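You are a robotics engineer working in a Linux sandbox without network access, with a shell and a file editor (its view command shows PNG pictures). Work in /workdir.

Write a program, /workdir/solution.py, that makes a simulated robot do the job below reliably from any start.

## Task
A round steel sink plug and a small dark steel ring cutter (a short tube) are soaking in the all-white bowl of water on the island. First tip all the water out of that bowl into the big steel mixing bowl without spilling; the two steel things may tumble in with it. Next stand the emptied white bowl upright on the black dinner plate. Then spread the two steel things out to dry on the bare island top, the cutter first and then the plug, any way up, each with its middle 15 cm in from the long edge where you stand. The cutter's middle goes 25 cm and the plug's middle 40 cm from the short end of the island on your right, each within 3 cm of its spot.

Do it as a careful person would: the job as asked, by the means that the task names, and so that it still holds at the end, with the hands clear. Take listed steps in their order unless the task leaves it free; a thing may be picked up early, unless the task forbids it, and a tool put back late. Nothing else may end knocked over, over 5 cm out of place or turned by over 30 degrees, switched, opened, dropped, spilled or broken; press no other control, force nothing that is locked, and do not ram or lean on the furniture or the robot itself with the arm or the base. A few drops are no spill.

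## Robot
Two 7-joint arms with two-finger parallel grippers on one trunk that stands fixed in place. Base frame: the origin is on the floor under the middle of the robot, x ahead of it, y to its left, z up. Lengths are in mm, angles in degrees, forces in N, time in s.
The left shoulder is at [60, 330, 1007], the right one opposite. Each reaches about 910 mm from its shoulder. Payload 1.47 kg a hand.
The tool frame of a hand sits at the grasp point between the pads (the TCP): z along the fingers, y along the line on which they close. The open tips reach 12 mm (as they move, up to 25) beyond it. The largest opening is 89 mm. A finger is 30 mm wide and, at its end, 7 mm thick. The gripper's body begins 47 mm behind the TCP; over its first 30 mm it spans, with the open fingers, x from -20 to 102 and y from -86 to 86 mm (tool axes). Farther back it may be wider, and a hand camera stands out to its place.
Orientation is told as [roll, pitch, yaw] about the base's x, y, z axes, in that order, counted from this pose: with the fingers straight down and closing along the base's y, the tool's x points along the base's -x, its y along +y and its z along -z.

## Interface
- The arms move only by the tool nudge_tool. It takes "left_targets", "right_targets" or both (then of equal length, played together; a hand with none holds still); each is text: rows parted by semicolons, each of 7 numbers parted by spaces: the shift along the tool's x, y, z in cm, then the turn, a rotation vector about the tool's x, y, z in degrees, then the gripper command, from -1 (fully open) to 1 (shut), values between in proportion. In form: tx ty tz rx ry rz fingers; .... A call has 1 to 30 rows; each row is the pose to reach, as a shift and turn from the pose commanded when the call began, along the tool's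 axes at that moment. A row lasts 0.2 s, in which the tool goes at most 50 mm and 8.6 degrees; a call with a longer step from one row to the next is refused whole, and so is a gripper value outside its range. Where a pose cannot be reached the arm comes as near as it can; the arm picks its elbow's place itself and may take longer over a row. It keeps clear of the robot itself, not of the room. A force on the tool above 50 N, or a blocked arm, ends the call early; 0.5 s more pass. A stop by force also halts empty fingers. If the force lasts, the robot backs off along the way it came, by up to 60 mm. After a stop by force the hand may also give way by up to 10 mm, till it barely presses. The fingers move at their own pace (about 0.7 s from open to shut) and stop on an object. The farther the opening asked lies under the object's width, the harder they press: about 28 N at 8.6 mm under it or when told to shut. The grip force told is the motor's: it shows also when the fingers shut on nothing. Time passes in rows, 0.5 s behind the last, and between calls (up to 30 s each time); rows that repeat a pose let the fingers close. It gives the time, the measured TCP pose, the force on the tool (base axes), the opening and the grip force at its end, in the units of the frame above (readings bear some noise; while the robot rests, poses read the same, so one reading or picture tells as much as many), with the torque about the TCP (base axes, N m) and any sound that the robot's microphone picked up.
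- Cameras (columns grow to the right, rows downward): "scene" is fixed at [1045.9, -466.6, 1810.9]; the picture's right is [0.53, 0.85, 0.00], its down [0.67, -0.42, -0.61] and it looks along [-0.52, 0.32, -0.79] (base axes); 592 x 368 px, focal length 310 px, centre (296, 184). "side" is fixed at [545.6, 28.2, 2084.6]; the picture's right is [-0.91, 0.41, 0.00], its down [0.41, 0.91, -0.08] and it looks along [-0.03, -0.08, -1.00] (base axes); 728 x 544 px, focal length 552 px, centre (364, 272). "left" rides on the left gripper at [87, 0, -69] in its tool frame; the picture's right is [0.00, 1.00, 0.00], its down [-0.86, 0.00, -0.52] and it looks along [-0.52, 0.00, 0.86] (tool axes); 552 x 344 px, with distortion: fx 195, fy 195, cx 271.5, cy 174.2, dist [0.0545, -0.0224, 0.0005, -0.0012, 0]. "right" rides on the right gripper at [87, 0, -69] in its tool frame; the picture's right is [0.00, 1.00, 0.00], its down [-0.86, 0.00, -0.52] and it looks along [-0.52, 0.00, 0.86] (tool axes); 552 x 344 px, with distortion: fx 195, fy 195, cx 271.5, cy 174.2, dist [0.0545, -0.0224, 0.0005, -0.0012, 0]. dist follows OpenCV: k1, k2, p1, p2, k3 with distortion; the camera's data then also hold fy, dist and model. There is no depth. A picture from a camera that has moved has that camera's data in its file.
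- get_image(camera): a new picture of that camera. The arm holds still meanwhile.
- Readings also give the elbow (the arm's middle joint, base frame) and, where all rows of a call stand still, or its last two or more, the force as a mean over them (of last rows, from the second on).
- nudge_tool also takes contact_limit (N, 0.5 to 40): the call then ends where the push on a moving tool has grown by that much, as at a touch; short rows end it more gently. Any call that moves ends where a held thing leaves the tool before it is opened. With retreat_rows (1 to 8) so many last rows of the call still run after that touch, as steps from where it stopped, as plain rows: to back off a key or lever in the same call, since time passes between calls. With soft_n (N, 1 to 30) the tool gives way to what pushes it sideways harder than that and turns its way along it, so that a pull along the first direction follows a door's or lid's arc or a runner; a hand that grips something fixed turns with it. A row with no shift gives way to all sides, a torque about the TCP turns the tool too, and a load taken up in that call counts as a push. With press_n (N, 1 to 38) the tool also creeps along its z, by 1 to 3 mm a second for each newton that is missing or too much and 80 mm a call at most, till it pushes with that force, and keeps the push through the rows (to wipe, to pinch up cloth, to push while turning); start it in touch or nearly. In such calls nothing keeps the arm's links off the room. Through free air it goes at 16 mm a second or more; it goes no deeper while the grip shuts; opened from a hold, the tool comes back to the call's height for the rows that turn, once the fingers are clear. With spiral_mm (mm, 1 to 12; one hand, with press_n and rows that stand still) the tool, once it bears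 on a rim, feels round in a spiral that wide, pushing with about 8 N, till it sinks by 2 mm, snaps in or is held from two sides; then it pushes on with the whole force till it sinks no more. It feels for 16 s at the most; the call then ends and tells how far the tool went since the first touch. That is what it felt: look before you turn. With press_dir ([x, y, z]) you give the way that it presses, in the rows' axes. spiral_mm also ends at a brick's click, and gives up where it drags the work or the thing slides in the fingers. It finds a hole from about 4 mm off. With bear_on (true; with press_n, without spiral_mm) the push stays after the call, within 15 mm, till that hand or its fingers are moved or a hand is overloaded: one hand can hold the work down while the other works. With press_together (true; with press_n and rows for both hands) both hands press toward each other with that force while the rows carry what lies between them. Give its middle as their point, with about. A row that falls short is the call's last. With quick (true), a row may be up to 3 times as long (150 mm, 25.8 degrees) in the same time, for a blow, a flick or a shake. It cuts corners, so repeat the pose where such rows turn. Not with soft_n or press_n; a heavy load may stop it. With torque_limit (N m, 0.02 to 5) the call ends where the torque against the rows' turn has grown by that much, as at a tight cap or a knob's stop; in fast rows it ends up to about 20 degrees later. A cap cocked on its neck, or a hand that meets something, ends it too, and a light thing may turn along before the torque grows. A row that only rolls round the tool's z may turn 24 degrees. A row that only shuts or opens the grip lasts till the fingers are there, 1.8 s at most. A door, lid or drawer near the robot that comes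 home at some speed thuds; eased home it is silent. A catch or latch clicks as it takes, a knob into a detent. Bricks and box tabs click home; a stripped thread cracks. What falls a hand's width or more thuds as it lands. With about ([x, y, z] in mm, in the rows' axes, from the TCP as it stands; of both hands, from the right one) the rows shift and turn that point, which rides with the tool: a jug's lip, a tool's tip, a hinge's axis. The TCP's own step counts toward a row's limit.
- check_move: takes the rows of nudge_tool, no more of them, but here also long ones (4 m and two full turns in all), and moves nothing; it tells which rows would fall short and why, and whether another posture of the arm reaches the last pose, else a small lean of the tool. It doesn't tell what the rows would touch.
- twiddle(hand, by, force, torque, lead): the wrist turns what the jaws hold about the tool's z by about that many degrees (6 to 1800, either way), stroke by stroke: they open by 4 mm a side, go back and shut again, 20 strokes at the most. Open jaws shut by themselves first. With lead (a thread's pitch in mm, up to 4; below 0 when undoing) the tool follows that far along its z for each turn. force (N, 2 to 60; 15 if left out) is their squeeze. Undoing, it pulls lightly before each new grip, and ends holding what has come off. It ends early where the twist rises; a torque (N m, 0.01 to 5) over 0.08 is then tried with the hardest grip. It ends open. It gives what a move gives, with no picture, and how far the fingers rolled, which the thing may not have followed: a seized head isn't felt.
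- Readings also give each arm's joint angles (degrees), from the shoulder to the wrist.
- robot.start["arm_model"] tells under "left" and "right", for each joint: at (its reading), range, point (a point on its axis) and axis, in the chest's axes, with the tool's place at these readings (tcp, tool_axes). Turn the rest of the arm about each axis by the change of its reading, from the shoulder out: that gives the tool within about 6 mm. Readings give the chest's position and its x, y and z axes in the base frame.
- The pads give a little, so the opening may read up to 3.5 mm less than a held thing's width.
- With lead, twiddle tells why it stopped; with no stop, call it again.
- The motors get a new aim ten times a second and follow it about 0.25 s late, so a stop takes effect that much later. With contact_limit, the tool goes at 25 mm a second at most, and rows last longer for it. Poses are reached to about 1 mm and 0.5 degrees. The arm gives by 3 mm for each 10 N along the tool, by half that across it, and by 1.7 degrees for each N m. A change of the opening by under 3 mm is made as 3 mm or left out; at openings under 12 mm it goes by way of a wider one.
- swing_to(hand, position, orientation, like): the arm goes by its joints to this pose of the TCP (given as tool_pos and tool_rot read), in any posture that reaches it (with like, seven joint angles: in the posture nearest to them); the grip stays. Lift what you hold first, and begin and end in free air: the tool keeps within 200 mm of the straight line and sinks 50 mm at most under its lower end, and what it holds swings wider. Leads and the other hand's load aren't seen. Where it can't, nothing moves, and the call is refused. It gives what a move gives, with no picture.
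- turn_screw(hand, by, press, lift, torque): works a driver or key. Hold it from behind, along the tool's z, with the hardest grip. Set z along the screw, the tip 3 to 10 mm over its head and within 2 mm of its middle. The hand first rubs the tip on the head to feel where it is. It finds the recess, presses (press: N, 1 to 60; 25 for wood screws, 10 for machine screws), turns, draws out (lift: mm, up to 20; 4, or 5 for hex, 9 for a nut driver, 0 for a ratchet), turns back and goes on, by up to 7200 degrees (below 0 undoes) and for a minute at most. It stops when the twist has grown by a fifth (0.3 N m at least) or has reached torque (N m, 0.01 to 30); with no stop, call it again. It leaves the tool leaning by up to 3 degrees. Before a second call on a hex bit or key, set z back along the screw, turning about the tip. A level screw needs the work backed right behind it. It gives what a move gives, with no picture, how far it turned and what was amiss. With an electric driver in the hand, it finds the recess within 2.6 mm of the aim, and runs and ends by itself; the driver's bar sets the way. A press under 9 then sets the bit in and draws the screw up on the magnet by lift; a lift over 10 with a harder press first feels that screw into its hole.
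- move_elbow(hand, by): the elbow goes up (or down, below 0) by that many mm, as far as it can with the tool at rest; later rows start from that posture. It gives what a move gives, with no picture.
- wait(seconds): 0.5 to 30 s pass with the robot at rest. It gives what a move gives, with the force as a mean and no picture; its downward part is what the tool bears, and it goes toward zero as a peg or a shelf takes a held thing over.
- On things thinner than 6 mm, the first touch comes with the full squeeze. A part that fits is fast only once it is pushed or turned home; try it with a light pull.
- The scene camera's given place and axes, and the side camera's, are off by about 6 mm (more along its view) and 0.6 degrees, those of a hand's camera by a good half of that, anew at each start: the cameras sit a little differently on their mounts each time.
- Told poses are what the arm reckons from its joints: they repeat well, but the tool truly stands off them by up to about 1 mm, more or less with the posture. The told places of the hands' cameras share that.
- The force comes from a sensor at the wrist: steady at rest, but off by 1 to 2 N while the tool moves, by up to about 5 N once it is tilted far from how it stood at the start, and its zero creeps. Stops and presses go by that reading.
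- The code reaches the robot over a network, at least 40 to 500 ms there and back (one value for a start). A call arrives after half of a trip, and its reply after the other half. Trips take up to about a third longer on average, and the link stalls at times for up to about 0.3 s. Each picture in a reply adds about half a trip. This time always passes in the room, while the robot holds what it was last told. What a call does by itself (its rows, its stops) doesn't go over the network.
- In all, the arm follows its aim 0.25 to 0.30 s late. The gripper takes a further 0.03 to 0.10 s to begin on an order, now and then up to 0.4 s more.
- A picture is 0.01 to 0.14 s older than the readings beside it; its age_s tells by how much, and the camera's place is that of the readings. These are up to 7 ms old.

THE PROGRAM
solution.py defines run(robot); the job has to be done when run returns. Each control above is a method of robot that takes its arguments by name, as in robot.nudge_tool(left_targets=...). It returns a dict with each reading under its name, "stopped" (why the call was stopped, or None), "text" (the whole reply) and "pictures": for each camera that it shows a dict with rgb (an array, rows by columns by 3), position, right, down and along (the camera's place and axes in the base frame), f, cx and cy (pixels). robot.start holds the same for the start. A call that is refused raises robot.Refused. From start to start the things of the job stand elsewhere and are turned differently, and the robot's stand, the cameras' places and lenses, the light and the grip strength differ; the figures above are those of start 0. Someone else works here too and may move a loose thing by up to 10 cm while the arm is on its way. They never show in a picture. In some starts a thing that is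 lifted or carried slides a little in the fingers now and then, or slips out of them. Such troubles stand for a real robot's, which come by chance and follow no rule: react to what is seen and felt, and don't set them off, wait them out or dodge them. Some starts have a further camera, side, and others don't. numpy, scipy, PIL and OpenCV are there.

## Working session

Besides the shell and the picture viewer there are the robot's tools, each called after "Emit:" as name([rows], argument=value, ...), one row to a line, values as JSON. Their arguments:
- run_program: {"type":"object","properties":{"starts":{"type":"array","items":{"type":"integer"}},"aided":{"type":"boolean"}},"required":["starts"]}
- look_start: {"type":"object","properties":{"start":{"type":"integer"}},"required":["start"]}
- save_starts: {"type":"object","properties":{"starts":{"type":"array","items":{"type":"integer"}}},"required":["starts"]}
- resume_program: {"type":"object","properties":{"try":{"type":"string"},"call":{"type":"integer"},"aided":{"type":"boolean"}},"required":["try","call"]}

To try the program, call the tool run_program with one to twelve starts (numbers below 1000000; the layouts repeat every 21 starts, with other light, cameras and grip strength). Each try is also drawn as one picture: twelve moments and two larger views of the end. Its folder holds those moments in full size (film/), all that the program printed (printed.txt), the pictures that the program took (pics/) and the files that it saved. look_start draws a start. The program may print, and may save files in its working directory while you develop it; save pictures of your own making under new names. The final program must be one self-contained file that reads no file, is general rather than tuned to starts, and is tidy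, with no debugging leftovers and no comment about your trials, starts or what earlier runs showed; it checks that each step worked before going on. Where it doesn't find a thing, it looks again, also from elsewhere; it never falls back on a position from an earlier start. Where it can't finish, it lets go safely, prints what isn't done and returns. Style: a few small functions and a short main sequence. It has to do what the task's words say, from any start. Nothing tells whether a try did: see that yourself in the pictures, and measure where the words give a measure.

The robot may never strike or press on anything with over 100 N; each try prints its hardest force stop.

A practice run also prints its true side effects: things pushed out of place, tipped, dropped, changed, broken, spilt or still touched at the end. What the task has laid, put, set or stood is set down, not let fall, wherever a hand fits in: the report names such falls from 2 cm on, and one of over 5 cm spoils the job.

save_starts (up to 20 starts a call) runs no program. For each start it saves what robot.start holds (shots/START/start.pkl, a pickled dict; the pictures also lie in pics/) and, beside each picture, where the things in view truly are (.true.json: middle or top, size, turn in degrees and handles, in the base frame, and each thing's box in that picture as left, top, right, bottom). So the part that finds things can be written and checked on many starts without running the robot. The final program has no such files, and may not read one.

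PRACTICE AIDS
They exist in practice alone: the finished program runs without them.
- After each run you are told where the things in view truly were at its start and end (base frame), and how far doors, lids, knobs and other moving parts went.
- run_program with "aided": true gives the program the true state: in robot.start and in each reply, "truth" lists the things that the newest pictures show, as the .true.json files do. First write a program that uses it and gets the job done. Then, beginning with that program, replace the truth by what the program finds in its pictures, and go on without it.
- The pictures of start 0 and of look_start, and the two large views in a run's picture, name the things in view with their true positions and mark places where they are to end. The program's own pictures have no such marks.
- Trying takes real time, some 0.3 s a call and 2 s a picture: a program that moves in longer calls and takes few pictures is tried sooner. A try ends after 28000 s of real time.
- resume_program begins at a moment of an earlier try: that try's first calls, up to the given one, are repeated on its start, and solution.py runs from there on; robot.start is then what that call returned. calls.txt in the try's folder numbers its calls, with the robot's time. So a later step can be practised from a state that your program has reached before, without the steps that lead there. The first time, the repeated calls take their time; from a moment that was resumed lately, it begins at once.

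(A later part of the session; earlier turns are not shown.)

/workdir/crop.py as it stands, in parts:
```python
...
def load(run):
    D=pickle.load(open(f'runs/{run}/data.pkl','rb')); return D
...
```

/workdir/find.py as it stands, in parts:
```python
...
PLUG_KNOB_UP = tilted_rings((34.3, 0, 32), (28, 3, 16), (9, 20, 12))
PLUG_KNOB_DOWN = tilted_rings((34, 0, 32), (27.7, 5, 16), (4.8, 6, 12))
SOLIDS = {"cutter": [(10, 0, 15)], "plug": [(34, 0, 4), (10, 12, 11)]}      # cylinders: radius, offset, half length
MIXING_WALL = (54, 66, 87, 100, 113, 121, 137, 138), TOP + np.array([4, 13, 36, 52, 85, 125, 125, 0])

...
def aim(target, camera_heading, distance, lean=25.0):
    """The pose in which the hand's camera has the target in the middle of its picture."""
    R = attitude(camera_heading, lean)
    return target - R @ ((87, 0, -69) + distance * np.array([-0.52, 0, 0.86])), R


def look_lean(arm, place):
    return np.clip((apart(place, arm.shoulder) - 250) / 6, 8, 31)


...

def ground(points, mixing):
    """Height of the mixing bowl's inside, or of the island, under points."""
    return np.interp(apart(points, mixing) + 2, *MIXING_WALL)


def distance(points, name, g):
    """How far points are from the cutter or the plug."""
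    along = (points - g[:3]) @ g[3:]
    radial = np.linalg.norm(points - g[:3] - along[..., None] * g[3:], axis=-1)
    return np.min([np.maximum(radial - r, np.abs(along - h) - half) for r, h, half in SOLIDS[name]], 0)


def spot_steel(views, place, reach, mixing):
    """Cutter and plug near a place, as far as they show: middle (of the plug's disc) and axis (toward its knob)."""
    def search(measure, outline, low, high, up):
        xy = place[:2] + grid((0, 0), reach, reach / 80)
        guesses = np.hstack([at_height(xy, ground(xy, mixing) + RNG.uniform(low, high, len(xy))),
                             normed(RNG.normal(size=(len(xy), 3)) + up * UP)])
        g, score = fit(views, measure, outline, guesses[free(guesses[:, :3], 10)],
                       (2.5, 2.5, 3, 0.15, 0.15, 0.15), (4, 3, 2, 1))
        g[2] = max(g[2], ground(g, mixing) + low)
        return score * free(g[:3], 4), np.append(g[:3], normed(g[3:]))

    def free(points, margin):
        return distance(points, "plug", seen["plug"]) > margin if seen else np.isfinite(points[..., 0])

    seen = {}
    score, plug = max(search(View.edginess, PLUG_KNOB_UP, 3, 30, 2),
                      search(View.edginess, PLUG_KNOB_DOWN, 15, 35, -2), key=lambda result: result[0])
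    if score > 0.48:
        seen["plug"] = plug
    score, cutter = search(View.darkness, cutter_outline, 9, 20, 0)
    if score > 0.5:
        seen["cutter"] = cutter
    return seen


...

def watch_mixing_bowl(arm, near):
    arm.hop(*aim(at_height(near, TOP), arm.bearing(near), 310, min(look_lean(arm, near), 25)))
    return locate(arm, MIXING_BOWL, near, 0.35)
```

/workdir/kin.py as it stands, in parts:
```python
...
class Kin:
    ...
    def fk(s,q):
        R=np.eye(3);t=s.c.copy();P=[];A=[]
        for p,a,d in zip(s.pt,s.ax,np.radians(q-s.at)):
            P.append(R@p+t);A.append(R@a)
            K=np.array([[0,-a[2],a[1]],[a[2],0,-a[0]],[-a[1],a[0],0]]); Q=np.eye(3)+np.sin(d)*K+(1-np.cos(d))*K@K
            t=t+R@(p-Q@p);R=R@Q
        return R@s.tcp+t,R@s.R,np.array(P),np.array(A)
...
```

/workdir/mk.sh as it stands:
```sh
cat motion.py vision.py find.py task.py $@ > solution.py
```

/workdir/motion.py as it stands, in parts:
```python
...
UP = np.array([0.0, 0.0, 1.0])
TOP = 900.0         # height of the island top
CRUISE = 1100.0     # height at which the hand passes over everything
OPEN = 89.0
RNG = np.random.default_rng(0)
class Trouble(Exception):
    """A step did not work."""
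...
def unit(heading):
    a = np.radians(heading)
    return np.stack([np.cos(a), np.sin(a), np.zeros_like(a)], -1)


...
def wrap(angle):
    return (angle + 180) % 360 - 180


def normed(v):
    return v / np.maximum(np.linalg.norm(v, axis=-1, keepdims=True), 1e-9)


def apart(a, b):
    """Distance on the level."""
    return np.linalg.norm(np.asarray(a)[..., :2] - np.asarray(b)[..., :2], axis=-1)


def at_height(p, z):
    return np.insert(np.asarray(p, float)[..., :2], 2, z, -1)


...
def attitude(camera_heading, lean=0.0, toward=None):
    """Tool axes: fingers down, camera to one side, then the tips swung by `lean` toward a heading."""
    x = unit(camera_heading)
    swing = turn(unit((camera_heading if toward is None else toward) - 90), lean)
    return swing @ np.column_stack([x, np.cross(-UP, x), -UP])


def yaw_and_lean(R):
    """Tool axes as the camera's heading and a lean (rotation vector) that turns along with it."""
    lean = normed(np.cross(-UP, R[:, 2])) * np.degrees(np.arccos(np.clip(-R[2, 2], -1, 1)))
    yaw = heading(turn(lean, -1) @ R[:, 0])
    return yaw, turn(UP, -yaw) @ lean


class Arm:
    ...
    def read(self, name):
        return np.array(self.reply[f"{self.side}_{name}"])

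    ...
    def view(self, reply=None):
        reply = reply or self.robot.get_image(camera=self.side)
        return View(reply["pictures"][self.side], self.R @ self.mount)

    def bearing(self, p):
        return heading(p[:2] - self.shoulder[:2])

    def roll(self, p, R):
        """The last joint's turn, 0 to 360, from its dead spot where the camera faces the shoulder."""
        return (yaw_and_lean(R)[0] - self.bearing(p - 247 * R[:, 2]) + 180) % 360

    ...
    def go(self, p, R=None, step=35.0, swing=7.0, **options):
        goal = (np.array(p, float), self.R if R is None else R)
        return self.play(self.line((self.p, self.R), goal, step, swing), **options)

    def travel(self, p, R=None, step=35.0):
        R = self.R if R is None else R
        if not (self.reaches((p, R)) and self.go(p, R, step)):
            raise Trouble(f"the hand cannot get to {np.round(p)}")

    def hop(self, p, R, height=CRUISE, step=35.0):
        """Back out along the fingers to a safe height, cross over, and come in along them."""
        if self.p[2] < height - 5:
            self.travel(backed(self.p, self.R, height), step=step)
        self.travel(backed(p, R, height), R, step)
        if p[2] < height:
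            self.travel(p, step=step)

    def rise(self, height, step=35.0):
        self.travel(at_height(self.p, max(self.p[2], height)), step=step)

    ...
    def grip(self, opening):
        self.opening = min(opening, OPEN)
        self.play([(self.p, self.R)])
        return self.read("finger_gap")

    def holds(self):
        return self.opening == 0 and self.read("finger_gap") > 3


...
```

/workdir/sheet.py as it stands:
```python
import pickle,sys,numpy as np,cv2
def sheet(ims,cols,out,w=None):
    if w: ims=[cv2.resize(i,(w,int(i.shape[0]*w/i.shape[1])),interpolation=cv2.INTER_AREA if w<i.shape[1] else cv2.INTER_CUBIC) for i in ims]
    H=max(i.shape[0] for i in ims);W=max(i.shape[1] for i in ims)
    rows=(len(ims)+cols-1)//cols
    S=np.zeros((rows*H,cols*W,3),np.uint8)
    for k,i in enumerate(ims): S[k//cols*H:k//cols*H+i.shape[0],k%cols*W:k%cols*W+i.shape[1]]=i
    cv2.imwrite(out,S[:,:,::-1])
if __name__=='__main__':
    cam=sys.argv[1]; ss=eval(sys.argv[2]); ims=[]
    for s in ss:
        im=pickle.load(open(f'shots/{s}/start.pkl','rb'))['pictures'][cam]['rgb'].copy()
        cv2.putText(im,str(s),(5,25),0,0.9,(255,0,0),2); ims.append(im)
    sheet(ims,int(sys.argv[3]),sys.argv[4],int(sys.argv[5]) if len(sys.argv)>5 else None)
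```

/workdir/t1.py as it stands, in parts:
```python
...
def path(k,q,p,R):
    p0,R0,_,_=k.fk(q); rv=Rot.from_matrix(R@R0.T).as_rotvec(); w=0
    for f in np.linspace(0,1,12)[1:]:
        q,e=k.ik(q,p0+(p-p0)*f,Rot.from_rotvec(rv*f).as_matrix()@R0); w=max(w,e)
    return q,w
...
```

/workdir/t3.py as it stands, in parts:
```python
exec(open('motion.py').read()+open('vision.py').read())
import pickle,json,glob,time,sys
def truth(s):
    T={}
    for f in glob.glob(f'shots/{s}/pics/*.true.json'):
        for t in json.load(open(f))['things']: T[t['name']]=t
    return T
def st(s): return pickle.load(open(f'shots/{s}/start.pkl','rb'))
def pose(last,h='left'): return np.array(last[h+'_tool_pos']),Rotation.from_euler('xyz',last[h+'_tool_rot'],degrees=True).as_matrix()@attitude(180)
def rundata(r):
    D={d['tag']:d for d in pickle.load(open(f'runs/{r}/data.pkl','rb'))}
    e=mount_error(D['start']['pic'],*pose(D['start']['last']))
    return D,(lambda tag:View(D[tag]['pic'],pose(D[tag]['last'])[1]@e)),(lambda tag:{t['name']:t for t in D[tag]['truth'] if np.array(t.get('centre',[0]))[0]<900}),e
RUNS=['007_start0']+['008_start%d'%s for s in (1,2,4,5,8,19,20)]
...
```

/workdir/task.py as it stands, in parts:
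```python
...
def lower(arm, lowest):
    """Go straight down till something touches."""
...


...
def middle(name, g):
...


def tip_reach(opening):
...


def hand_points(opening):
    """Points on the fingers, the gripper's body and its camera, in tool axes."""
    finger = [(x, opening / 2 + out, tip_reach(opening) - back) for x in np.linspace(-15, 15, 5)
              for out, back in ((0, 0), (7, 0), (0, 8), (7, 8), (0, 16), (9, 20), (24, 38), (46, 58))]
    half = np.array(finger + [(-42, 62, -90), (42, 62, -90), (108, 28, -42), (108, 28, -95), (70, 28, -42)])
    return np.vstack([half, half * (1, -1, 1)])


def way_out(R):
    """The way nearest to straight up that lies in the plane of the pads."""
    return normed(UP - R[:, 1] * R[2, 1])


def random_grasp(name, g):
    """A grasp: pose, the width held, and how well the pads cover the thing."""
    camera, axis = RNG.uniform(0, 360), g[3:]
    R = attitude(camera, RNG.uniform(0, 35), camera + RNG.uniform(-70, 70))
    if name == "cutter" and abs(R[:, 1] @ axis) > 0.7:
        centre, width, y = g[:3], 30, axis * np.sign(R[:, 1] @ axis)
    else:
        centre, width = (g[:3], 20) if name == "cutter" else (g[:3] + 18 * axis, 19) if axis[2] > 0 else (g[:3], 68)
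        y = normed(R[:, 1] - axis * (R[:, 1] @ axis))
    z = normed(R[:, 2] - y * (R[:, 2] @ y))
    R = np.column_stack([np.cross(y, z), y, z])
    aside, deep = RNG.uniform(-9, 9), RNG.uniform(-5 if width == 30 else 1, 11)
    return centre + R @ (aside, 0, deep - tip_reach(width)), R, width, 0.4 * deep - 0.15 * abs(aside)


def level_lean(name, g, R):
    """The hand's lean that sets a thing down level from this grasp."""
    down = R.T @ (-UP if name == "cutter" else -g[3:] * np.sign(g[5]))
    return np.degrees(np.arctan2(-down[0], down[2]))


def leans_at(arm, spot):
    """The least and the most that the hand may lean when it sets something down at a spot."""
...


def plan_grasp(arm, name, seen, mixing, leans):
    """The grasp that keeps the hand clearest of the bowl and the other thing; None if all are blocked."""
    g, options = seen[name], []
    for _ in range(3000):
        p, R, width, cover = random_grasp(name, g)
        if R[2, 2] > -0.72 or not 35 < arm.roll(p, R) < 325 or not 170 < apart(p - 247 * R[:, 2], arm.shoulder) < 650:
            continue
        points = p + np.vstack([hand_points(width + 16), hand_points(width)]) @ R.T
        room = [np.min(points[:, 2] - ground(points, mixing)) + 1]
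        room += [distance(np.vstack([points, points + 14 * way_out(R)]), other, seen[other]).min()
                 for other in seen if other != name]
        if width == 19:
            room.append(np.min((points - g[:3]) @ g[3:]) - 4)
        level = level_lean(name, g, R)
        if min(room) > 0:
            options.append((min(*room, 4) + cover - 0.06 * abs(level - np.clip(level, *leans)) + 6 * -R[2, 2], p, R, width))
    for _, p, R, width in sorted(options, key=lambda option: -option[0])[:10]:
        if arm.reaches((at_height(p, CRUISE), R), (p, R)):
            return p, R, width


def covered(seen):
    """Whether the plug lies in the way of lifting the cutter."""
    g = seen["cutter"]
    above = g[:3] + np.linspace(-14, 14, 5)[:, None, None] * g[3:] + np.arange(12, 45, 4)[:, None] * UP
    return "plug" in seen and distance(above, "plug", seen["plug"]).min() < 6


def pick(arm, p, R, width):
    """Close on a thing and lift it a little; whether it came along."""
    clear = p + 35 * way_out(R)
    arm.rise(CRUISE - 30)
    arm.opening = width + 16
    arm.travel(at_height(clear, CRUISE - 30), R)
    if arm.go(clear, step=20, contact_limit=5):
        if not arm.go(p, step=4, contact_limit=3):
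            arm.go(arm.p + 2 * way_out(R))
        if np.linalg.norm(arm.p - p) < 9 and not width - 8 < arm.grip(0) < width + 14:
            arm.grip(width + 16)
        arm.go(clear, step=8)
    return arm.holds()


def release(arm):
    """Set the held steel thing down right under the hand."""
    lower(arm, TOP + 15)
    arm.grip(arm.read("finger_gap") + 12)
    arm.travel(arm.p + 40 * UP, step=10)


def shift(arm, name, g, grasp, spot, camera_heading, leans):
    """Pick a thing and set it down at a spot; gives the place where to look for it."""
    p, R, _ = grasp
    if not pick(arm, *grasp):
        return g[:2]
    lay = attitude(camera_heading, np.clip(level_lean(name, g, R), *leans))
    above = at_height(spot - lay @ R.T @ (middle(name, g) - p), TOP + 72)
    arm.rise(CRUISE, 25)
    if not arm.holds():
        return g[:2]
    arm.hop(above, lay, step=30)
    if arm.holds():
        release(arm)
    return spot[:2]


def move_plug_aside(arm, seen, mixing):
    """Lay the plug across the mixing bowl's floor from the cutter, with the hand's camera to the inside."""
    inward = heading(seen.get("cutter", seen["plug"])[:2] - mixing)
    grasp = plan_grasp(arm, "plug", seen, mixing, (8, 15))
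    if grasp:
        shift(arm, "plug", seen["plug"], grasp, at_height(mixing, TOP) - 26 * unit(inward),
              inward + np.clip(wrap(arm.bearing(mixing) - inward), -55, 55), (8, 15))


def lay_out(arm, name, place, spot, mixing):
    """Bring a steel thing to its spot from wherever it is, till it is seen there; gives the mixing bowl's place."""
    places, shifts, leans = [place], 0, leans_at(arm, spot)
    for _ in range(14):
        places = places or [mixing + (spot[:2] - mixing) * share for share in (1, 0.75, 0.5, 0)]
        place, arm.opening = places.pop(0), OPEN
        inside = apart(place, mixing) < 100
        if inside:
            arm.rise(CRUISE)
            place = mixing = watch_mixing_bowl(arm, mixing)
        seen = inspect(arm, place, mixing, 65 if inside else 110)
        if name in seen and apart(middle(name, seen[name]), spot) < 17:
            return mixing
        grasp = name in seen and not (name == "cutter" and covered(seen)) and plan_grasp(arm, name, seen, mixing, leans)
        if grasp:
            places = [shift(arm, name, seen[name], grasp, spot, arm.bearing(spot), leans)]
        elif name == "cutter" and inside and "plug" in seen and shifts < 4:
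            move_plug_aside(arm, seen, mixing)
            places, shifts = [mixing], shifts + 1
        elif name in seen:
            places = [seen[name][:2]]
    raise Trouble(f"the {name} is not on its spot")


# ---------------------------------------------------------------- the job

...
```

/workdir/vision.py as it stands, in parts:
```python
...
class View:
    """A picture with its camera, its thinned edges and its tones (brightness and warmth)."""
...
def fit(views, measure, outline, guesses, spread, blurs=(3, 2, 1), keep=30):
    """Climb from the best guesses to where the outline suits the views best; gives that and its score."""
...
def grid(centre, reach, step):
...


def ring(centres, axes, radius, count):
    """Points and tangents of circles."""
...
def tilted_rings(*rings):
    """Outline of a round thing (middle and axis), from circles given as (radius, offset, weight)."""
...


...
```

```bash
cd /workdir && cat > t20.py <<'E'
exec(open('t3.py').read()); exec(open('find.py').read()); exec(open('task.py').read())
import kin
d=st(3); K=kin.Kin(d,'left')
p,R,P,A=K.fk(np.array([22,36,-40,72,22,120,-132.]))
print(p,R.round(2))
M=np.array([477,312.]); H=hand_points(35)
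for pp in (np.array([507,335,990.]),np.array([489.7,342.9,951.8])):
    pts=pp+H@R.T; c=pts[:,2]-ground(pts,M)
    for i in np.argsort(c)[:4]: print(H[i].round(),pts[i].round(),apart(pts[i],M).round(),c[i].round(1))
    print()
    for i in list(range(40,45))+list(range(85,90)): print(H[i].round(),pts[i].round(),apart(pts[i],M).round(),c[i].round(1))
    rim=ring(at_height(M,1025),UP,122,36)[0]; L=(rim-pp)@R; print(L[np.argsort(np.hypot(L[:,0],L[:,1]))[:8]].round())
print(d['text'][:1500])
E
python3 t20.py
```

```text
[508.34919674 328.72747193 992.42482004] [[-0.28 -0.73 -0.62]
 [-0.86  0.48 -0.17]
 [ 0.43  0.49 -0.76]]
[-15. -64. -34.] [579. 323. 978.] 102.0 15.7
[ 42. -62. -90.] [ 597.  285. 1046.] 123.0 21.3
[ -8. -64. -34.] [576. 317. 982.] 100.0 25.6
[  0. -64. -34.] [574. 310. 985.] 97.0 33.5

[-42.  62. -90.] [ 529.  416. 1071.] 117.0 56.4
[ 42.  62. -90.] [ 506.  344. 1107.] 43.0 202.7
[108.  28. -42.] [ 482.  263. 1082.] 50.0 177.6
[108.  28. -95.] [ 515.  272. 1122.] 55.0 215.4
[ 70.  28. -42.] [ 493.  295. 1065.] 23.0 161.4
[-42. -62. -90.] [ 620.  357. 1011.] 150.0 110.6
[ 42. -62. -90.] [ 597.  285. 1046.] 123.0 21.3
[108. -28. -42.] [ 523.  236. 1054.] 89.0 113.4
[108. -28. -95.] [ 556.  245. 1095.] 104.0 128.3
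[ 70. -28. -42.] [ 534.  269. 1038.] 72.0 116.9
[[-30. -31. -82.]
 [-43. -15. -79.]
 [-14. -46. -83.]
 [-54.   3. -74.]
 [  3. -58. -81.]
 [-61.  21. -67.]
 [ 22. -68. -77.]
 [-66.  40. -57.]]
[-15. -64. -34.] [561. 331. 940.] 86.0 2.4
[ -8. -64. -34.] [559. 325. 943.] 83.0 9.4
[-15. -24.  24.] [497. 340. 915.] 34.0 10.9
[-42.  62. -90.] [ 512.  424. 1033.] 118.0 14.0

[-42.  62. -90.] [ 512.  424. 1033.] 118.0 14.0
[ 42.  62. -90.] [ 489.  352. 1069.] 42.0 164.5
[108.  28. -42.] [ 465.  271. 1043.] 43.0 139.4
[108.  28. -95.] [ 498.  280. 1084.] 38.0 179.8
[ 70.  28. -42.] [ 476.  303. 1027.] 9.0 123.2
[-42. -62. -90.] [603. 365. 972.] 137.0 72.4
[ 42. -62. -90.] [ 579.  293. 1008.] 104.0 40.8
[108. -28. -42.] [ 506.  244. 1016.] 74.0 92.1
[108. -28. -95.] [ 539.  253. 1057.] 86.0 119.9
[ 70. -28. -42.] [ 517.  277. 1000.] 53.0 95.1
[[ -25.  -13. -118.]
 [ -11.  -29. -121.]
 [ -35.    5. -113.]
 [   4.  -43. -121.]
 [ -43.   23. -105.]
 [  21.  -56. -120.]
 [ -48.   42.  -96.]
 [  40.  -65. -115.]]
clock: 0.0
left_tool_pos: [295.9, 122.6, 1276.0]
left_tool_rot: [0.1, 0.0, 0.0]
left_wrist_force: [0.0, 0.0, 0.0]
left_ft_torque: [0.0, 0.0, 0.0]
left_finger_gap: 88.8
left_finger_force: 0.0
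left_joint angles: [43.6, -16.9, -1.5, 80.8, -0.5, 116.2, -138.1]
left_elbow: [34.9, 354.9, 1303.2]
right_tool_pos: [326.6, -330.5, 1276.4]
right_tool_rot: [0.1, 0.0, 0.0]
right_wrist_force: [0.0, 0.0, 0.0]
right_ft_torque: [0.0, 0.0, 0.0]
right_finger_gap: 88.8
right_finger_force: 0.0
right_joint angles: [86.3, -42.6, -33.4, 84.1, -28.8, 129.5, -139.0]
right_elbow: [78.1, -497.0, 1252.0]
chest position: [-0.0, 0.1, 1007.1]
chest axes: [[1.0, 0.0, 0.0], [0.0, 1.0, 0.0], [0.0, 0.0, 1.0]]
```

```bash
cd /workdir && python3 - <<'E'
s=open('find.py').read()
s=s.replace('''SOLIDS = {''','''CUTTER_ON_END = tilted_rings((9.7, 15, 20), (9.7, -14, 10))
# how each may lie: least score, measure, outline, height over the ground, mean and scatter of the axis
POSTURES = {"plug": [(0.4, View.edginess, PLUG_KNOB_UP, (3, 30), 2 * UP, (1, 1, 1)),
                     (0.4, View.edginess, PLUG_KNOB_DOWN, (15, 35), -2 * UP, (1, 1, 1))],
            "cutter": [(0.42, View.darkness, cutter_outline, (10, 10), 0, (1, 1, 0)),
                       (0.55, View.darkness, cutter_outline, (10, 30), 0, (1, 1, 1)),
                       (0.37, View.edginess, CUTTER_ON_END, (15, 15), UP, (0, 0, 0))]}
SOLIDS = {''')
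s=s.replace('''MIXING_WALL = (54, 66, 87, 100, 113, 121, 137, 138), TOP + np.array([4, 13, 36, 52, 85, 125, 125, 0])''','''MIXING_WALL = (55, 66, 87, 100, 113, 121), TOP + np.array([4.4, 13, 36, 52, 85, 125])''')
a=s.index('def ground'); b=s.index('def distance')
s=s[:a]+'''def in_bowl(place, mixing):
    return apart(place, mixing) < 100


def ground(points, mixing, inside, margin=1):
    """Height of what lies under points, as met from inside the mixing bowl or from beside it."""
    radius = apart(points, mixing)
    return np.interp(radius + margin, *MIXING_WALL) if inside else TOP + 125 * (radius - margin < 105)


'''+s[b:]
a=s.index('def spot_steel'); b=s.index('def watch_mixing')
s=s[:a]+'''def spot_steel(views, place, mixing):
    """Cutter and plug near a place, as far as they show: middle (of the plug's disc) and axis (toward its knob)."""
    def free(points, margin):
        return distance(points, "plug", seen["plug"]) > margin if seen else np.isfinite(points[..., 0])

    def search(least, measure, outline, heights, axis, scatter):
        xy = place[:2] + grid((0, 0), 80, 1) * (0.8 if inside else 1.6)
        guesses = np.hstack([at_height(xy, ground(xy, mixing, inside) + RNG.uniform(*heights, len(xy))),
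                             normed(RNG.normal(size=(len(xy), 3)) * scatter + axis)])
        spread = np.append((2.5, 2.5, min(np.ptp(heights), 3)), np.multiply(scatter, 0.15))
        g, score = fit(views, measure, outline, guesses[free(guesses[:, :3], 10)], spread, (4, 3, 2, 1))
        g[2] = max(g[2], ground(g, mixing, inside) + heights[0])
        return score * free(g[:3], 4) - least, np.append(g[:3], normed(g[3:]))

    seen, inside = {}, in_bowl(place, mixing)
    for name, postures in POSTURES.items():
        excess, g = max((search(*posture) for posture in postures), key=lambda result: result[0])
        if excess > (0.13 if name == "plug" and not inside else 0):
            seen[name] = g
    return seen


def inspect(arm, place, mixing):
    """Look at a place from three sides, close up."""
    way = arm.bearing(place)
    p, R = aim(at_height(place, TOP + 10), way, 215 if in_bowl(place, mixing) else 255, min(look_lean(arm, place), 25))
    arm.hop(p - 20 * unit(way), R, CRUISE - 20)
    views = [arm.view()]
    for side in (90, -90):
        arm.travel(p + 42 * unit(way + side))
        views.append(arm.view())
    return spot_steel(views, place, mixing)


'''+s[b:]
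open('find.py','w').write(s)

s=open('task.py').read()
a=s.index('def hand_points'); b=s.index('def way_out')
s=s[:a]+'''def finger_points(opening):
    """Points on the ends of the fingers, in tool axes."""
    return np.array([(x, side * (opening / 2 + out), tip_reach(opening) - back) for x in np.linspace(-15, 15, 5)
                     for out, back in ((0, 0), (7, 0), (0, 8), (7, 8), (0, 16), (9, 20)) for side in (1, -1)])


def body_points(opening):
    """Points on the knuckles, the gripper's body and its camera, in tool axes."""
    knuckles = [(x, opening / 2 + out, tip_reach(opening) - back) for x in (-15, 15) for out, back in ((24, 38), (46, 58))]
    body = [(x, y, z) for x, y in ((-40, 0), (-36, 45), (-18, 62), (18, 62), (36, 45)) for z in range(-80, -180, -14)]
    half = np.array(knuckles + body + [(108, 28, -42), (108, 28, -68), (108, 28, -95), (70, 28, -42)])
    return np.vstack([half, half * (1, -1, 1)])


'''+s[b:]
a=s.index('def random_grasp'); b=s.index('def level_lean')
s=s[:a]+'''def grasp_near(name, g, camera, lean, toward, aside, deep):
    """The grasp that comes nearest to a wish: pose, the width held, and how well the pads cover the thing (0 to 1)."""
    R, axis = attitude(camera, lean, camera + toward), g[3:]
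    if name == "cutter" and abs(R[:, 1] @ axis) > 0.7:
        width, y, touch = 30, axis * np.sign(R[:, 1] @ axis), ring(g[:3], axis, 9.5, 8)[0]
    else:
        width, span = (20, (-13, 13)) if name == "cutter" else (19, (15, 21)) if axis[2] > 0 else (68, (-2, 2))
        y, touch = normed(R[:, 1] - axis * (R[:, 1] @ axis)), g[:3] + np.linspace(*span, 7)[:, None] * axis
    z = normed(R[:, 2] - y * (R[:, 2] @ y))
    R = np.column_stack([np.cross(y, z), y, z])
    x, _, z = ((touch - touch.mean(0)) @ R).T
    cover = np.clip(np.minimum(15 - np.abs(x - aside), deep - z) / 8, 0, 1).mean()
    return touch.mean(0) + R @ (aside, 0, deep - tip_reach(width)), R, width, cover


'''+s[b:]
a=s.index('def plan_grasp'); b=s.index('def covered')
s=s[:a]+'''def room_for(name, seen, mixing, p, R, width):
    """How far the hand stays clear of the ground, the mixing bowl, the other steel thing and the plug's disc."""
    g, inside = seen[name], in_bowl(seen[name], mixing)
    tips = p + np.vstack([finger_points(width + 15), finger_points(width)]) @ R.T
    body = p + body_points(width + 15) @ R.T
    room = [np.min(tips[:, 2] - ground(tips, mixing, inside)) + 1, np.min(body[:, 2] - ground(body, mixing, inside, 6))]
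    room += [distance(np.vstack([tips, tips + 14 * way_out(R), body]), other, seen[other]).min() - 1
             for other in seen if other != name]
    if width == 19:
        room.append(np.min((tips - g[:3]) @ g[3:]) - 4)
    return min(room)


def plan_grasp(arm, name, seen, mixing, leans):
    """The fullest grasp that has room and suits the set-down; None if all are blocked."""
    def rated(wish):
        p, R, width, cover = grasp_near(name, seen[name], *wish)
        room, level = room_for(name, seen, mixing, p, R, width), level_lean(name, seen[name], R)
        handy = R[2, 2] < -0.72 and 35 < arm.roll(p, R) < 325 and 170 < apart(p - 247 * R[:, 2], arm.shoulder) < 650
        merit = 10 * cover + 0.6 * min(room, 3) - 0.05 * abs(level - np.clip(level, *leans)) - 6 * (1 + R[2, 2])
        return merit - (0 if room > 0 and cover > 0.2 else 30 - 3 * room) - 90 * (not handy), wish, (p, R, width)

    wishes = RNG.uniform((0, 0, -70, -11, 0), (360, 35, 70, 11, 12), (1500, 5))
    options = sorted(map(rated, wishes), key=lambda option: -option[0])[:12]
    for _ in range(80):
        options = [max(option, rated(option[1] + RNG.normal(size=5) * (6, 3, 12, 1.5, 1)), key=lambda o: o[0])
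                   for option in options]
    for merit, _, (p, R, width) in sorted(options, key=lambda option: -option[0]):
        if merit > -10 and arm.reaches((at_height(p, CRUISE), R), (p, R)):
            return p, R, width


'''+s[b:]
s=s.replace("arm.opening = width + 16","arm.opening = width + 15").replace("arm.grip(width + 16)","arm.grip(width + 15)")
a=s.index('def shift'); b=s.index('def move_plug_aside')
s=s[:a]+'''def carry(arm, p, R, mixing):
    """Take a held thing to a pose, low except near the mixing bowl; False if it slips out on the way."""
    legs = [(p, R)]
    if apart(arm.p, mixing) < 240:
        past = p if apart(p, mixing) < 250 else at_height(mixing + 250 * normed(p[:2] - mixing), p[2])
        legs = [(at_height(arm.p, CRUISE - 15), arm.R), (at_height(past, CRUISE - 15), R), (past, R), (p, R)]
    for leg in legs:
        arrived = arm.go(*leg, step=22)
        if not arm.holds():
            return False
        if not arrived:
            raise Trouble(f"the hand cannot get to {np.round(leg[0])}")
    return True


def shift(arm, name, g, grasp, spot, camera_heading, leans, mixing):
    """Pick a thing and set it down at a spot; gives the place where to look for it."""
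    p, R, _ = grasp
    if not pick(arm, *grasp):
        return g[:2]
    lay = attitude(camera_heading, np.clip(level_lean(name, g, R), *leans))
    if carry(arm, at_height(spot - lay @ R.T @ (middle(name, g) - p), TOP + 68), lay, mixing):
        release(arm)
    return arm.p[:2] + 20 * arm.R[:2, 2]


'''+s[b:]
s=s.replace("inward + np.clip(wrap(arm.bearing(mixing) - inward), -55, 55), (8, 15))","inward + np.clip(wrap(arm.bearing(mixing) - inward), -55, 55), (8, 15), mixing)")
a=s.index('def lay_out'); b=s.index('# ---------------------------------------------------------------- the job')
s=s[:a]+'''def search_places(arm, last, spot, mixing):
    """Where to look for a thing that is not where it was expected, the likeliest first."""
    around = np.vstack([grid(centre, 180, 180) for centre in (last, spot) if not in_bowl(centre, mixing)])
    return [mixing] + [place for place in around if apart(place, mixing) > 150 and 250 < apart(place, arm.shoulder) < 800]


def lay_out(arm, name, place, spot, mixing):
    """Bring a steel thing to its spot from wherever it is, till it is seen there; gives the mixing bowl's place."""
    places, shifts, leans = [place], 0, leans_at(arm, spot)
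    for _ in range(20):
        places = places or search_places(arm, place, spot, mixing)
        place, arm.opening = places.pop(0), OPEN
        if in_bowl(place, mixing):
            arm.rise(CRUISE)
            place = mixing = watch_mixing_bowl(arm, mixing)
        seen = inspect(arm, place, mixing)
        if name in seen and apart(middle(name, seen[name]), spot) < 17:
            return mixing
        grasp = name in seen and not (name == "cutter" and covered(seen)) and plan_grasp(arm, name, seen, mixing, leans)
        if grasp:
            places = [shift(arm, name, seen[name], grasp, spot, arm.bearing(spot), leans, mixing)]
        elif name == "cutter" and in_bowl(place, mixing) and "plug" in seen and shifts < 4:
            move_plug_aside(arm, seen, mixing)
            places, shifts = [mixing], shifts + 1
        elif name in seen:
            places = [seen[name][:2]]
    raise Trouble(f"the {name} is not on its spot")


'''+s[b:]
open('task.py','w').write(s)
E
cat > t21.py <<'E'
exec(open('ds.py').read().split("if __name__")[0]); exec(open('task.py').read())
A=pickle.load(open('set.pkl','rb'))
class FA(Arm):
    def __init__(s): s.shoulder=np.array([60,330,1007.])
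    def reaches(s,*a): return True
arm=FA()
for i in eval(sys.argv[1]):
    a=A[i]; V=[View(*p) for p in a['pics']]; mixing=a['mixing']; place=a['place']; t0=time.time()
    seen=spot_steel(V,place,mixing); t1=time.time(); out=[]
    for name,g in seen.items():
        out.append('%s %s z%.0f a%.2f'%(name[0],(g[:2]-mixing).round().astype(int),g[2],g[5]))
        if in_bowl(place,mixing):
            if name=='cutter' and covered(seen): out.append('covered'); continue
            gr=plan_grasp(arm,name,seen,mixing,(22,35))
            if gr:
                p,R,w=gr; c=R.T@((g[:3]+(18*g[3:] if w==19 else 0))-p)
                out.append('[w%d l%.0f lev%.0f x%.0f deep%.1f room%.1f]'%(w,np.linalg.norm(yaw_and_lean(R)[1]),level_lean(name,g,R),c[0],tip_reach(w)-c[2],room_for(name,seen,mixing,*gr)))
            else: out.append('NONE')
    print(i,a['run'][9:],a['n'],*out,'%.0f %.0f'%(t1-t0,time.time()-t1),flush=True)
E
(python3 t21.py "range(0,len(A),2)" > v/a.txt &  python3 t21.py "range(1,len(A),2)" > v/b.txt; wait); cat v/a.txt v/b.txt | sort -n
```

```text
0 0 78 p [-8 27] z920 a0.91 [w19 l9 lev-22 x31 deep-30.2 room47.6] 4 1
1 0 114 p [ 11 -26] z920 a0.91 [w19 l12 lev-13 x24 deep-30.0 room45.4] 4 1
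2 0 148 p [-6 15] z907 a1.00 [w19 l1 lev-0 x4 deep-28.7 room42.6] c [ 31 -38] z914 a0.00 [w30 l30 lev30 x-0 deep0.8 room2.9] 3 2
3 0 182 p [-16  24] z911 a0.99 [w19 l25 lev32 x-37 deep-24.2 room45.9] c [ 31 -38] z914 a0.00 [w30 l30 lev30 x-0 deep0.8 room2.9] 4 2
4 0 217 c [  25 -518] z910 a0.00 4 0
5 0 237 p [-16  24] z912 a0.99 [w19 l6 lev10 x-7 deep9.6 room3.0] 4 1
6 0 271 p [ 20 -22] z910 a0.99 [w19 l13 lev14 x-7 deep9.3 room2.9] 3 1
7 0 341 p [ 23 -22] z911 a0.99 [w19 l8 lev0 x-4 deep-26.0 room40.0] 4 1
8 1 78 p [ 6 24] z916 a0.94 [w19 l19 lev-3 x-10 deep-12.7 room25.2] c [-37  33] z914 a0.00 NONE 4 2
9 1 117 p [ 13 -18] z907 a1.00 [w19 l20 lev23 x-13 deep-12.6 room23.3] c [-28  32] z914 a0.00 [w20 l9 lev7 x-7 deep-16.6 room19.3] 4 2
10 1 176 c [ -15 -465] z910 a0.00 4 0
11 1 194 p [ 12 -18] z907 a1.00 [w19 l3 lev1 x5 deep-27.8 room41.5] 4 1
12 1 226 p [ -18 -312] z903 a1.00 c [ -16 -463] z910 a0.00 5 0
13 4 81 p [ 5 39] z921 a0.89 [w19 l28 lev1 x-12 deep-27.0 room41.0] 4 1
14 4 118 p [-12 -29] z912 a0.99 [w19 l10 lev3 x4 deep-31.3 room44.2] c [26 35] z914 a0.00 [w30 l36 lev36 x-19 deep-9.5 room20.3] 4 2
15 4 177 c [ -35 -517] z910 a0.00 4 0
16 4 195 p [-12 -29] z911 a0.99 [w19 l5 lev13 x-7 deep9.4 room3.0] 4 1
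17 4 227 p [ -38 -364] z903 a1.00 c [ -34 -512] z916 a0.37 4 0
18 5 80 p [-22  -2] z924 a0.86 [w19 l32 lev1 x-4 deep10.7 room3.1] 4 1
19 5 117 p [24  7] z908 a1.00 [w19 l5 lev-2 x15 deep-24.6 room38.5] c [-39  10] z914 a0.00 [w20 l5 lev1 x-6 deep7.6 room1.8] 4 2
20 5 150 c [ 395 -361] z910 a0.00 4 0
21 5 168 p [24  7] z909 a1.00 [w19 l3 lev2 x1 deep-31.7 room45.1] 4 1
22 5 200 p [ 286 -255] z903 a1.00 c [ 395 -361] z910 a0.00 4 0
23 10 80 p [-27  27] z928 a-0.76 [w68 l21 lev46 x-4 deep8.1 room2.4] c [29 31] z914 a0.00 [w20 l7 lev-2 x-2 deep3.2 room0.2] 4 2
24 10 112 c [  -7 -508] z910 a0.00 4 0
25 10 130 p [-27  27] z928 a-0.76 [w68 l21 lev48 x-7 deep7.6 room3.2] 4 1
26 10 162 p [  -6 -357] z924 a-0.99 c [  -6 -508] z910 a0.00 4 0
27 12 81 p [-22  -4] z918 a0.92 [w19 l19 lev-9 x21 deep-27.9 room42.5] 4 1
28 12 120 p [21  3] z907 a1.00 [w19 l2 lev-0 x14 deep-21.3 room35.3] c [-46   0] z914 a0.00 [w30 l16 lev16 x-13 deep4.7 room3.0] 4 2
29 2 83 p [-10   7] z922 a0.89 [w19 l16 lev-11 x14 deep-23.3 room36.7] 4 1
30 2 120 p [24 -6] z910 a0.99 [w19 l7 lev-3 x12 deep-19.1 room32.8] c [-47   1] z914 a0.00 [w30 l13 lev13 x-17 deep-6.3 room12.1] 4 2
31 2 152 c [  -2 -482] z910 a0.00 4 0
32 2 170 p [24 -6] z909 a1.00 [w19 l7 lev9 x-6 deep9.7 room3.0] 4 1
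33 2 203 p [  -4 -329] z903 a1.00 c [  -2 -483] z910 a0.00 4 0
34 3 80 p [-8 27] z924 a0.82 [w19 l17 lev48 x-7 deep7.9 room2.6] 4 1
35 3 106 p [-7 27] z924 a0.85 [w19 l19 lev45 x-7 deep7.6 room3.0] 4 1
36 3 145 p [  8 -19] z907 a1.00 [w19 l26 lev29 x-17 deep-16.8 room28.7] c [-25  36] z914 a0.00 [w20 l3 lev-0 x-8 deep8.0 room1.9] 4 2
37 3 296 c [ -13 -518] z910 a0.00 4 0
38 3 314 p [  8 -20] z907 a1.00 [w19 l3 lev-1 x-6 deep-28.9 room42.4] 4 1
39 3 346 p [ -14 -367] z903 a1.00 c [ -11 -516] z910 a0.00 4 0
40 6 83 p [16 -9] z929 a-0.76 [w68 l19 lev52 x5 deep8.9 room2.7] c [41  9] z914 a0.00 covered 4 1
41 6 120 p [-29   4] z928 a-0.78 [w68 l3 lev-36 x-15 deep-10.9 room32.3] c [44 13] z914 a0.00 [w30 l28 lev28 x-5 deep-2.2 room2.9] 4 2
42 6 152 c [  -9 -528] z910 a0.00 4 0
43 6 170 p [-29   4] z928 a-0.80 [w68 l3 lev-34 x-12 deep-6.3 room30.8] 4 1
44 6 202 p [ -18 -373] z925 a-0.76 c [  -9 -525] z910 a0.00 4 0
45 7 80 p [17 20] z929 a-0.77 [w68 l18 lev54 x-10 deep-3.8 room21.7] c [-16  39] z914 a0.00 covered 4 1
46 7 117 p [ 16 -11] z929 a-0.77 [w68 l5 lev43 x5 deep9.1 room3.2] c [-16  38] z914 a0.00 [w20 l37 lev35 x-25 deep0.2 room11.8] 4 2
47 8 82 p [-4 23] z920 a0.91 [w19 l19 lev-14 x17 deep-24.5 room38.2] 4 1
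48 8 95 4 0
49 8 108 4 0
50 8 121 4 0
51 8 196 p [-4 22] z921 a0.89 [w19 l27 lev-0 x5 deep11.0 room3.0] 4 1
52 8 233 p [  7 -24] z910 a0.99 [w19 l6 lev5 x10 deep-34.7 room42.4] c [ 2 42] z914 a0.00 [w20 l42 lev42 x-26 deep-8.9 room22.9] 4 2
53 9 82 p [-34  31] z919 a0.92 [w19 l25 lev2 x-16 deep-16.9 room30.9] c [33 29] z919 a1.00 [w20 l33 lev33 x-6 deep9.9 room3.0] 4 2
54 9 121 p [ 16 -19] z908 a1.00 [w19 l9 lev14 x-7 deep9.3 room3.1] c [33 30] z919 a1.00 [w20 l33 lev33 x-6 deep9.5 room3.3] 4 2
55 9 158 p [-18  18] z908 a1.00 [w19 l20 lev22 x-13 deep-5.2 room16.4] c [34 29] z919 a1.00 [w20 l34 lev34 x-6 deep10.3 room2.6] 4 2
56 9 247 4 0
57 9 260 4 0
58 9 273 4 0
```

```bash
cd /workdir && python3 - <<'E'
s=open('task.py').read()
s=s.replace("return merit - (0 if room > 0 and cover > 0.2 else 30 - 3 * room) - 90 * (not handy), wish, (p, R, width)",
"return merit + 3 * min(room, 0) - 30 * ((room < 0) + (cover < 0.2) + 2 * (not handy)), wish, (p, R, width)")
open('task.py','w').write(s)
E
python3 - <<'E'
exec(open('/workdir/t21.py').read().split("for i in eval")[0].replace("open('","open('/workdir/")) if 0 else None
E
cat > t22.py <<'E'
exec(open('t21.py').read().split("for i in eval")[0])
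if not os.path.exists('seen.pkl'): S={}
else: S=pickle.load(open('seen.pkl','rb'))
for i,a in enumerate(A):
    mixing=a['mixing']
    if not in_bowl(a['place'],mixing): continue
    if i not in S: S[i]=spot_steel([View(*p) for p in a['pics']],a['place'],mixing); pickle.dump(S,open('seen.pkl','wb'))
    seen=S[i]; out=[]
    for name,g in seen.items():
        if name=='cutter' and covered(seen): out.append('covered'); continue
        gr=plan_grasp(arm,name,seen,mixing,(22,35)); out.append('%s r%.0f a%.1f'%(name[0],apart(g,mixing),g[5]))
        if gr:
            p,R,w=gr; c=R.T@((g[:3]+(18*g[3:] if w==19 else 0))-p)
            out.append('[w%d l%.0f lev%.0f x%.0f deep%.1f room%.1f]'%(w,np.linalg.norm(yaw_and_lean(R)[1]),level_lean(name,g,R),c[0],tip_reach(w)-c[2],room_for(name,seen,mixing,*gr)))
        else: out.append('NONE')
    print(i,a['run'][9:],*out,flush=True)
E
python3 t22.py
```

```text
0 0 p r28 a0.9 [w19 l7 lev22 x-7 deep9.0 room2.7]
1 0 p r28 a0.9 [w19 l2 lev24 x-7 deep8.5 room3.0]
2 0 p r16 a1.0 [w19 l7 lev7 x-6 deep10.0 room3.0] c r49 a0.0 [w30 l30 lev30 x-2 deep1.4 room3.1]
3 0 p r29 a1.0 [w19 l9 lev16 x-7 deep9.2 room3.0] c r49 a0.0 [w30 l30 lev30 x-1 deep0.7 room3.3]
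5 0 p r29 a1.0 [w19 l7 lev12 x-7 deep9.5 room3.0]
6 0 p r30 a1.0 [w19 l9 lev12 x-7 deep9.5 room3.0]
7 0 p r32 a1.0 [w19 l5 lev10 x-7 deep9.7 room3.0]
8 1 p r25 a0.9 [w19 l20 lev0 x1 deep10.8 room3.0] c r50 a0.0 NONE
9 1 p r22 a1.0 [w19 l11 lev14 x-7 deep9.2 room3.0] c r43 a0.0 [w20 l14 lev-0 x-4 deep4.9 room0.8]
11 1 p r22 a1.0 [w19 l10 lev8 x-6 deep9.9 room3.0]
13 4 p r39 a0.9 [w19 l20 lev19 x-6 deep9.0 room2.7]
14 4 p r32 a1.0 [w19 l13 lev20 x-7 deep8.9 room2.7] c r44 a0.0 [w30 l29 lev29 x-1 deep1.4 room3.1]
16 4 p r31 a1.0 [w19 l9 lev17 x-6 deep9.0 room2.9]
18 5 p r23 a0.9 [w19 l30 lev-0 x-7 deep10.9 room3.0]
19 5 p r25 a1.0 [w19 l8 lev11 x-7 deep9.5 room3.0] c r40 a0.0 [w20 l4 lev-2 x-5 deep6.9 room2.0]
21 5 p r25 a1.0 [w19 l6 lev6 x-7 deep10.0 room3.1]
23 10 p r38 a-0.8 [w68 l21 lev46 x-4 deep8.2 room2.3] c r42 a0.0 [w20 l13 lev6 x-2 deep3.8 room0.3]
25 10 p r38 a-0.8 [w68 l21 lev47 x-6 deep8.0 room2.5]
27 12 p r22 a0.9 [w19 l6 lev23 x-7 deep8.6 room2.9]
28 12 p r22 a1.0 [w19 l9 lev9 x-7 deep9.7 room3.0] c r47 a0.0 [w30 l16 lev16 x-13 deep5.4 room2.8]
29 2 p r12 a0.9 [w19 l27 lev1 x-3 deep10.8 room3.0]
30 2 p r25 a1.0 [w19 l9 lev12 x-7 deep9.5 room3.0] c r47 a0.0 [w30 l1 lev-1 x-11 deep1.0 room2.9]
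32 2 p r25 a1.0 [w19 l9 lev9 x-7 deep9.8 room3.0]
34 3 p r28 a0.8 [w19 l15 lev50 x-7 deep8.0 room2.5]
35 3 p r28 a0.8 [w19 l15 lev47 x-7 deep7.4 room3.3]
36 3 p r21 a1.0 [w19 l5 lev7 x-6 deep10.0 room3.0] c r44 a0.0 [w20 l3 lev-0 x-8 deep7.3 room2.8]
38 3 p r22 a1.0 [w19 l10 lev8 x-7 deep9.9 room3.0]
40 6 p r19 a-0.8 [w68 l20 lev53 x4 deep8.5 room2.1] covered
41 6 p r29 a-0.8 [w68 l15 lev-24 x-6 deep9.8 room5.5] c r46 a0.0 [w30 l28 lev28 x-5 deep-1.7 room2.4]
43 6 p r29 a-0.8 [w68 l14 lev-23 x-6 deep11.2 room5.3]
45 7 p r26 a-0.8 [w68 l13 lev47 x5 deep9.7 room3.1] covered
46 7 p r19 a-0.8 [w68 l6 lev43 x5 deep10.4 room3.0] c r41 a0.0 [w20 l28 lev28 x-4 deep4.6 room1.2]
47 8 p r23 a0.9 [w19 l20 lev24 x-7 deep8.5 room3.0]
51 8 p r23 a0.9 [w19 l17 lev32 x-7 deep8.0 room3.0]
52 8 p r26 a1.0 [w19 l3 lev12 x-7 deep9.5 room3.0] c r42 a0.0 [w20 l9 lev-1 x-8 deep7.2 room0.3]
53 9 p r46 a0.9 [w19 l3 lev22 x-7 deep8.6 room3.0] c r44 a1.0 [w20 l33 lev33 x-6 deep9.6 room3.2]
54 9 p r25 a1.0 [w19 l5 lev10 x-6 deep9.8 room2.9] c r45 a1.0 [w20 l32 lev32 x-6 deep9.5 room3.0]
55 9 p r25 a1.0 [w19 l6 lev9 x-7 deep9.8 room3.0] c r45 a1.0 [w20 l32 lev32 x-6 deep9.6 room3.2]
```

```bash
cd /workdir && python3 - <<'E'
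s=open('task.py').read()
s=s.replace('''gives the place where to look for it."""
    p, R, _ = grasp
    if not pick(arm, *grasp):
        return g[:2]
    lay = attitude(camera_heading, np.clip(level_lean(name, g, R), *leans))
    if carry(arm, at_height(spot - lay @ R.T @ (middle(name, g) - p), TOP + 68), lay, mixing):
        release(arm)
    return arm.p[:2] + 20 * arm.R[:2, 2]
''','''False if it was missed or slipped out."""
    p, R, _ = grasp
    lay = attitude(camera_heading, np.clip(level_lean(name, g, R), *leans))
    above = at_height(spot - lay @ R.T @ (middle(name, g) - p), TOP + 68)
    return pick(arm, *grasp) and carry(arm, above, lay, mixing) and release(arm)
''').replace('''    """Set the held steel thing down right under the hand."""
    lower(arm, TOP + 15)
    arm.grip(arm.read("finger_gap") + 12)
    arm.travel(arm.p + 40 * UP, step=10)
''','''    """Set the held steel thing down right under the hand; False if it slipped out first."""
    lower(arm, TOP + 15)
    held = arm.holds()
    arm.grip(max(arm.read("finger_gap"), 19) + 12)
    arm.travel(arm.p + 40 * UP, step=10)
    return held
''').replace("places, shifts, leans = [place], 0, leans_at(arm, spot)","places, shifts, leans, set_down = [place], 0, leans_at(arm, spot), True").replace("if name in seen and apart(middle(name, seen[name]), spot) < 17:","if set_down and name in seen and apart(middle(name, seen[name]), spot) < 17:").replace('''            places = [shift(arm, name, seen[name], grasp, spot, arm.bearing(spot), leans, mixing)]
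''','''            set_down = shift(arm, name, seen[name], grasp, spot, arm.bearing(spot), leans, mixing)
            places = [(arm.p + 20 * arm.R[:, 2])[:2]]
''')
open('task.py','w').write(s)
E
sh mk.sh dev.py
```

```text
(no output)
```

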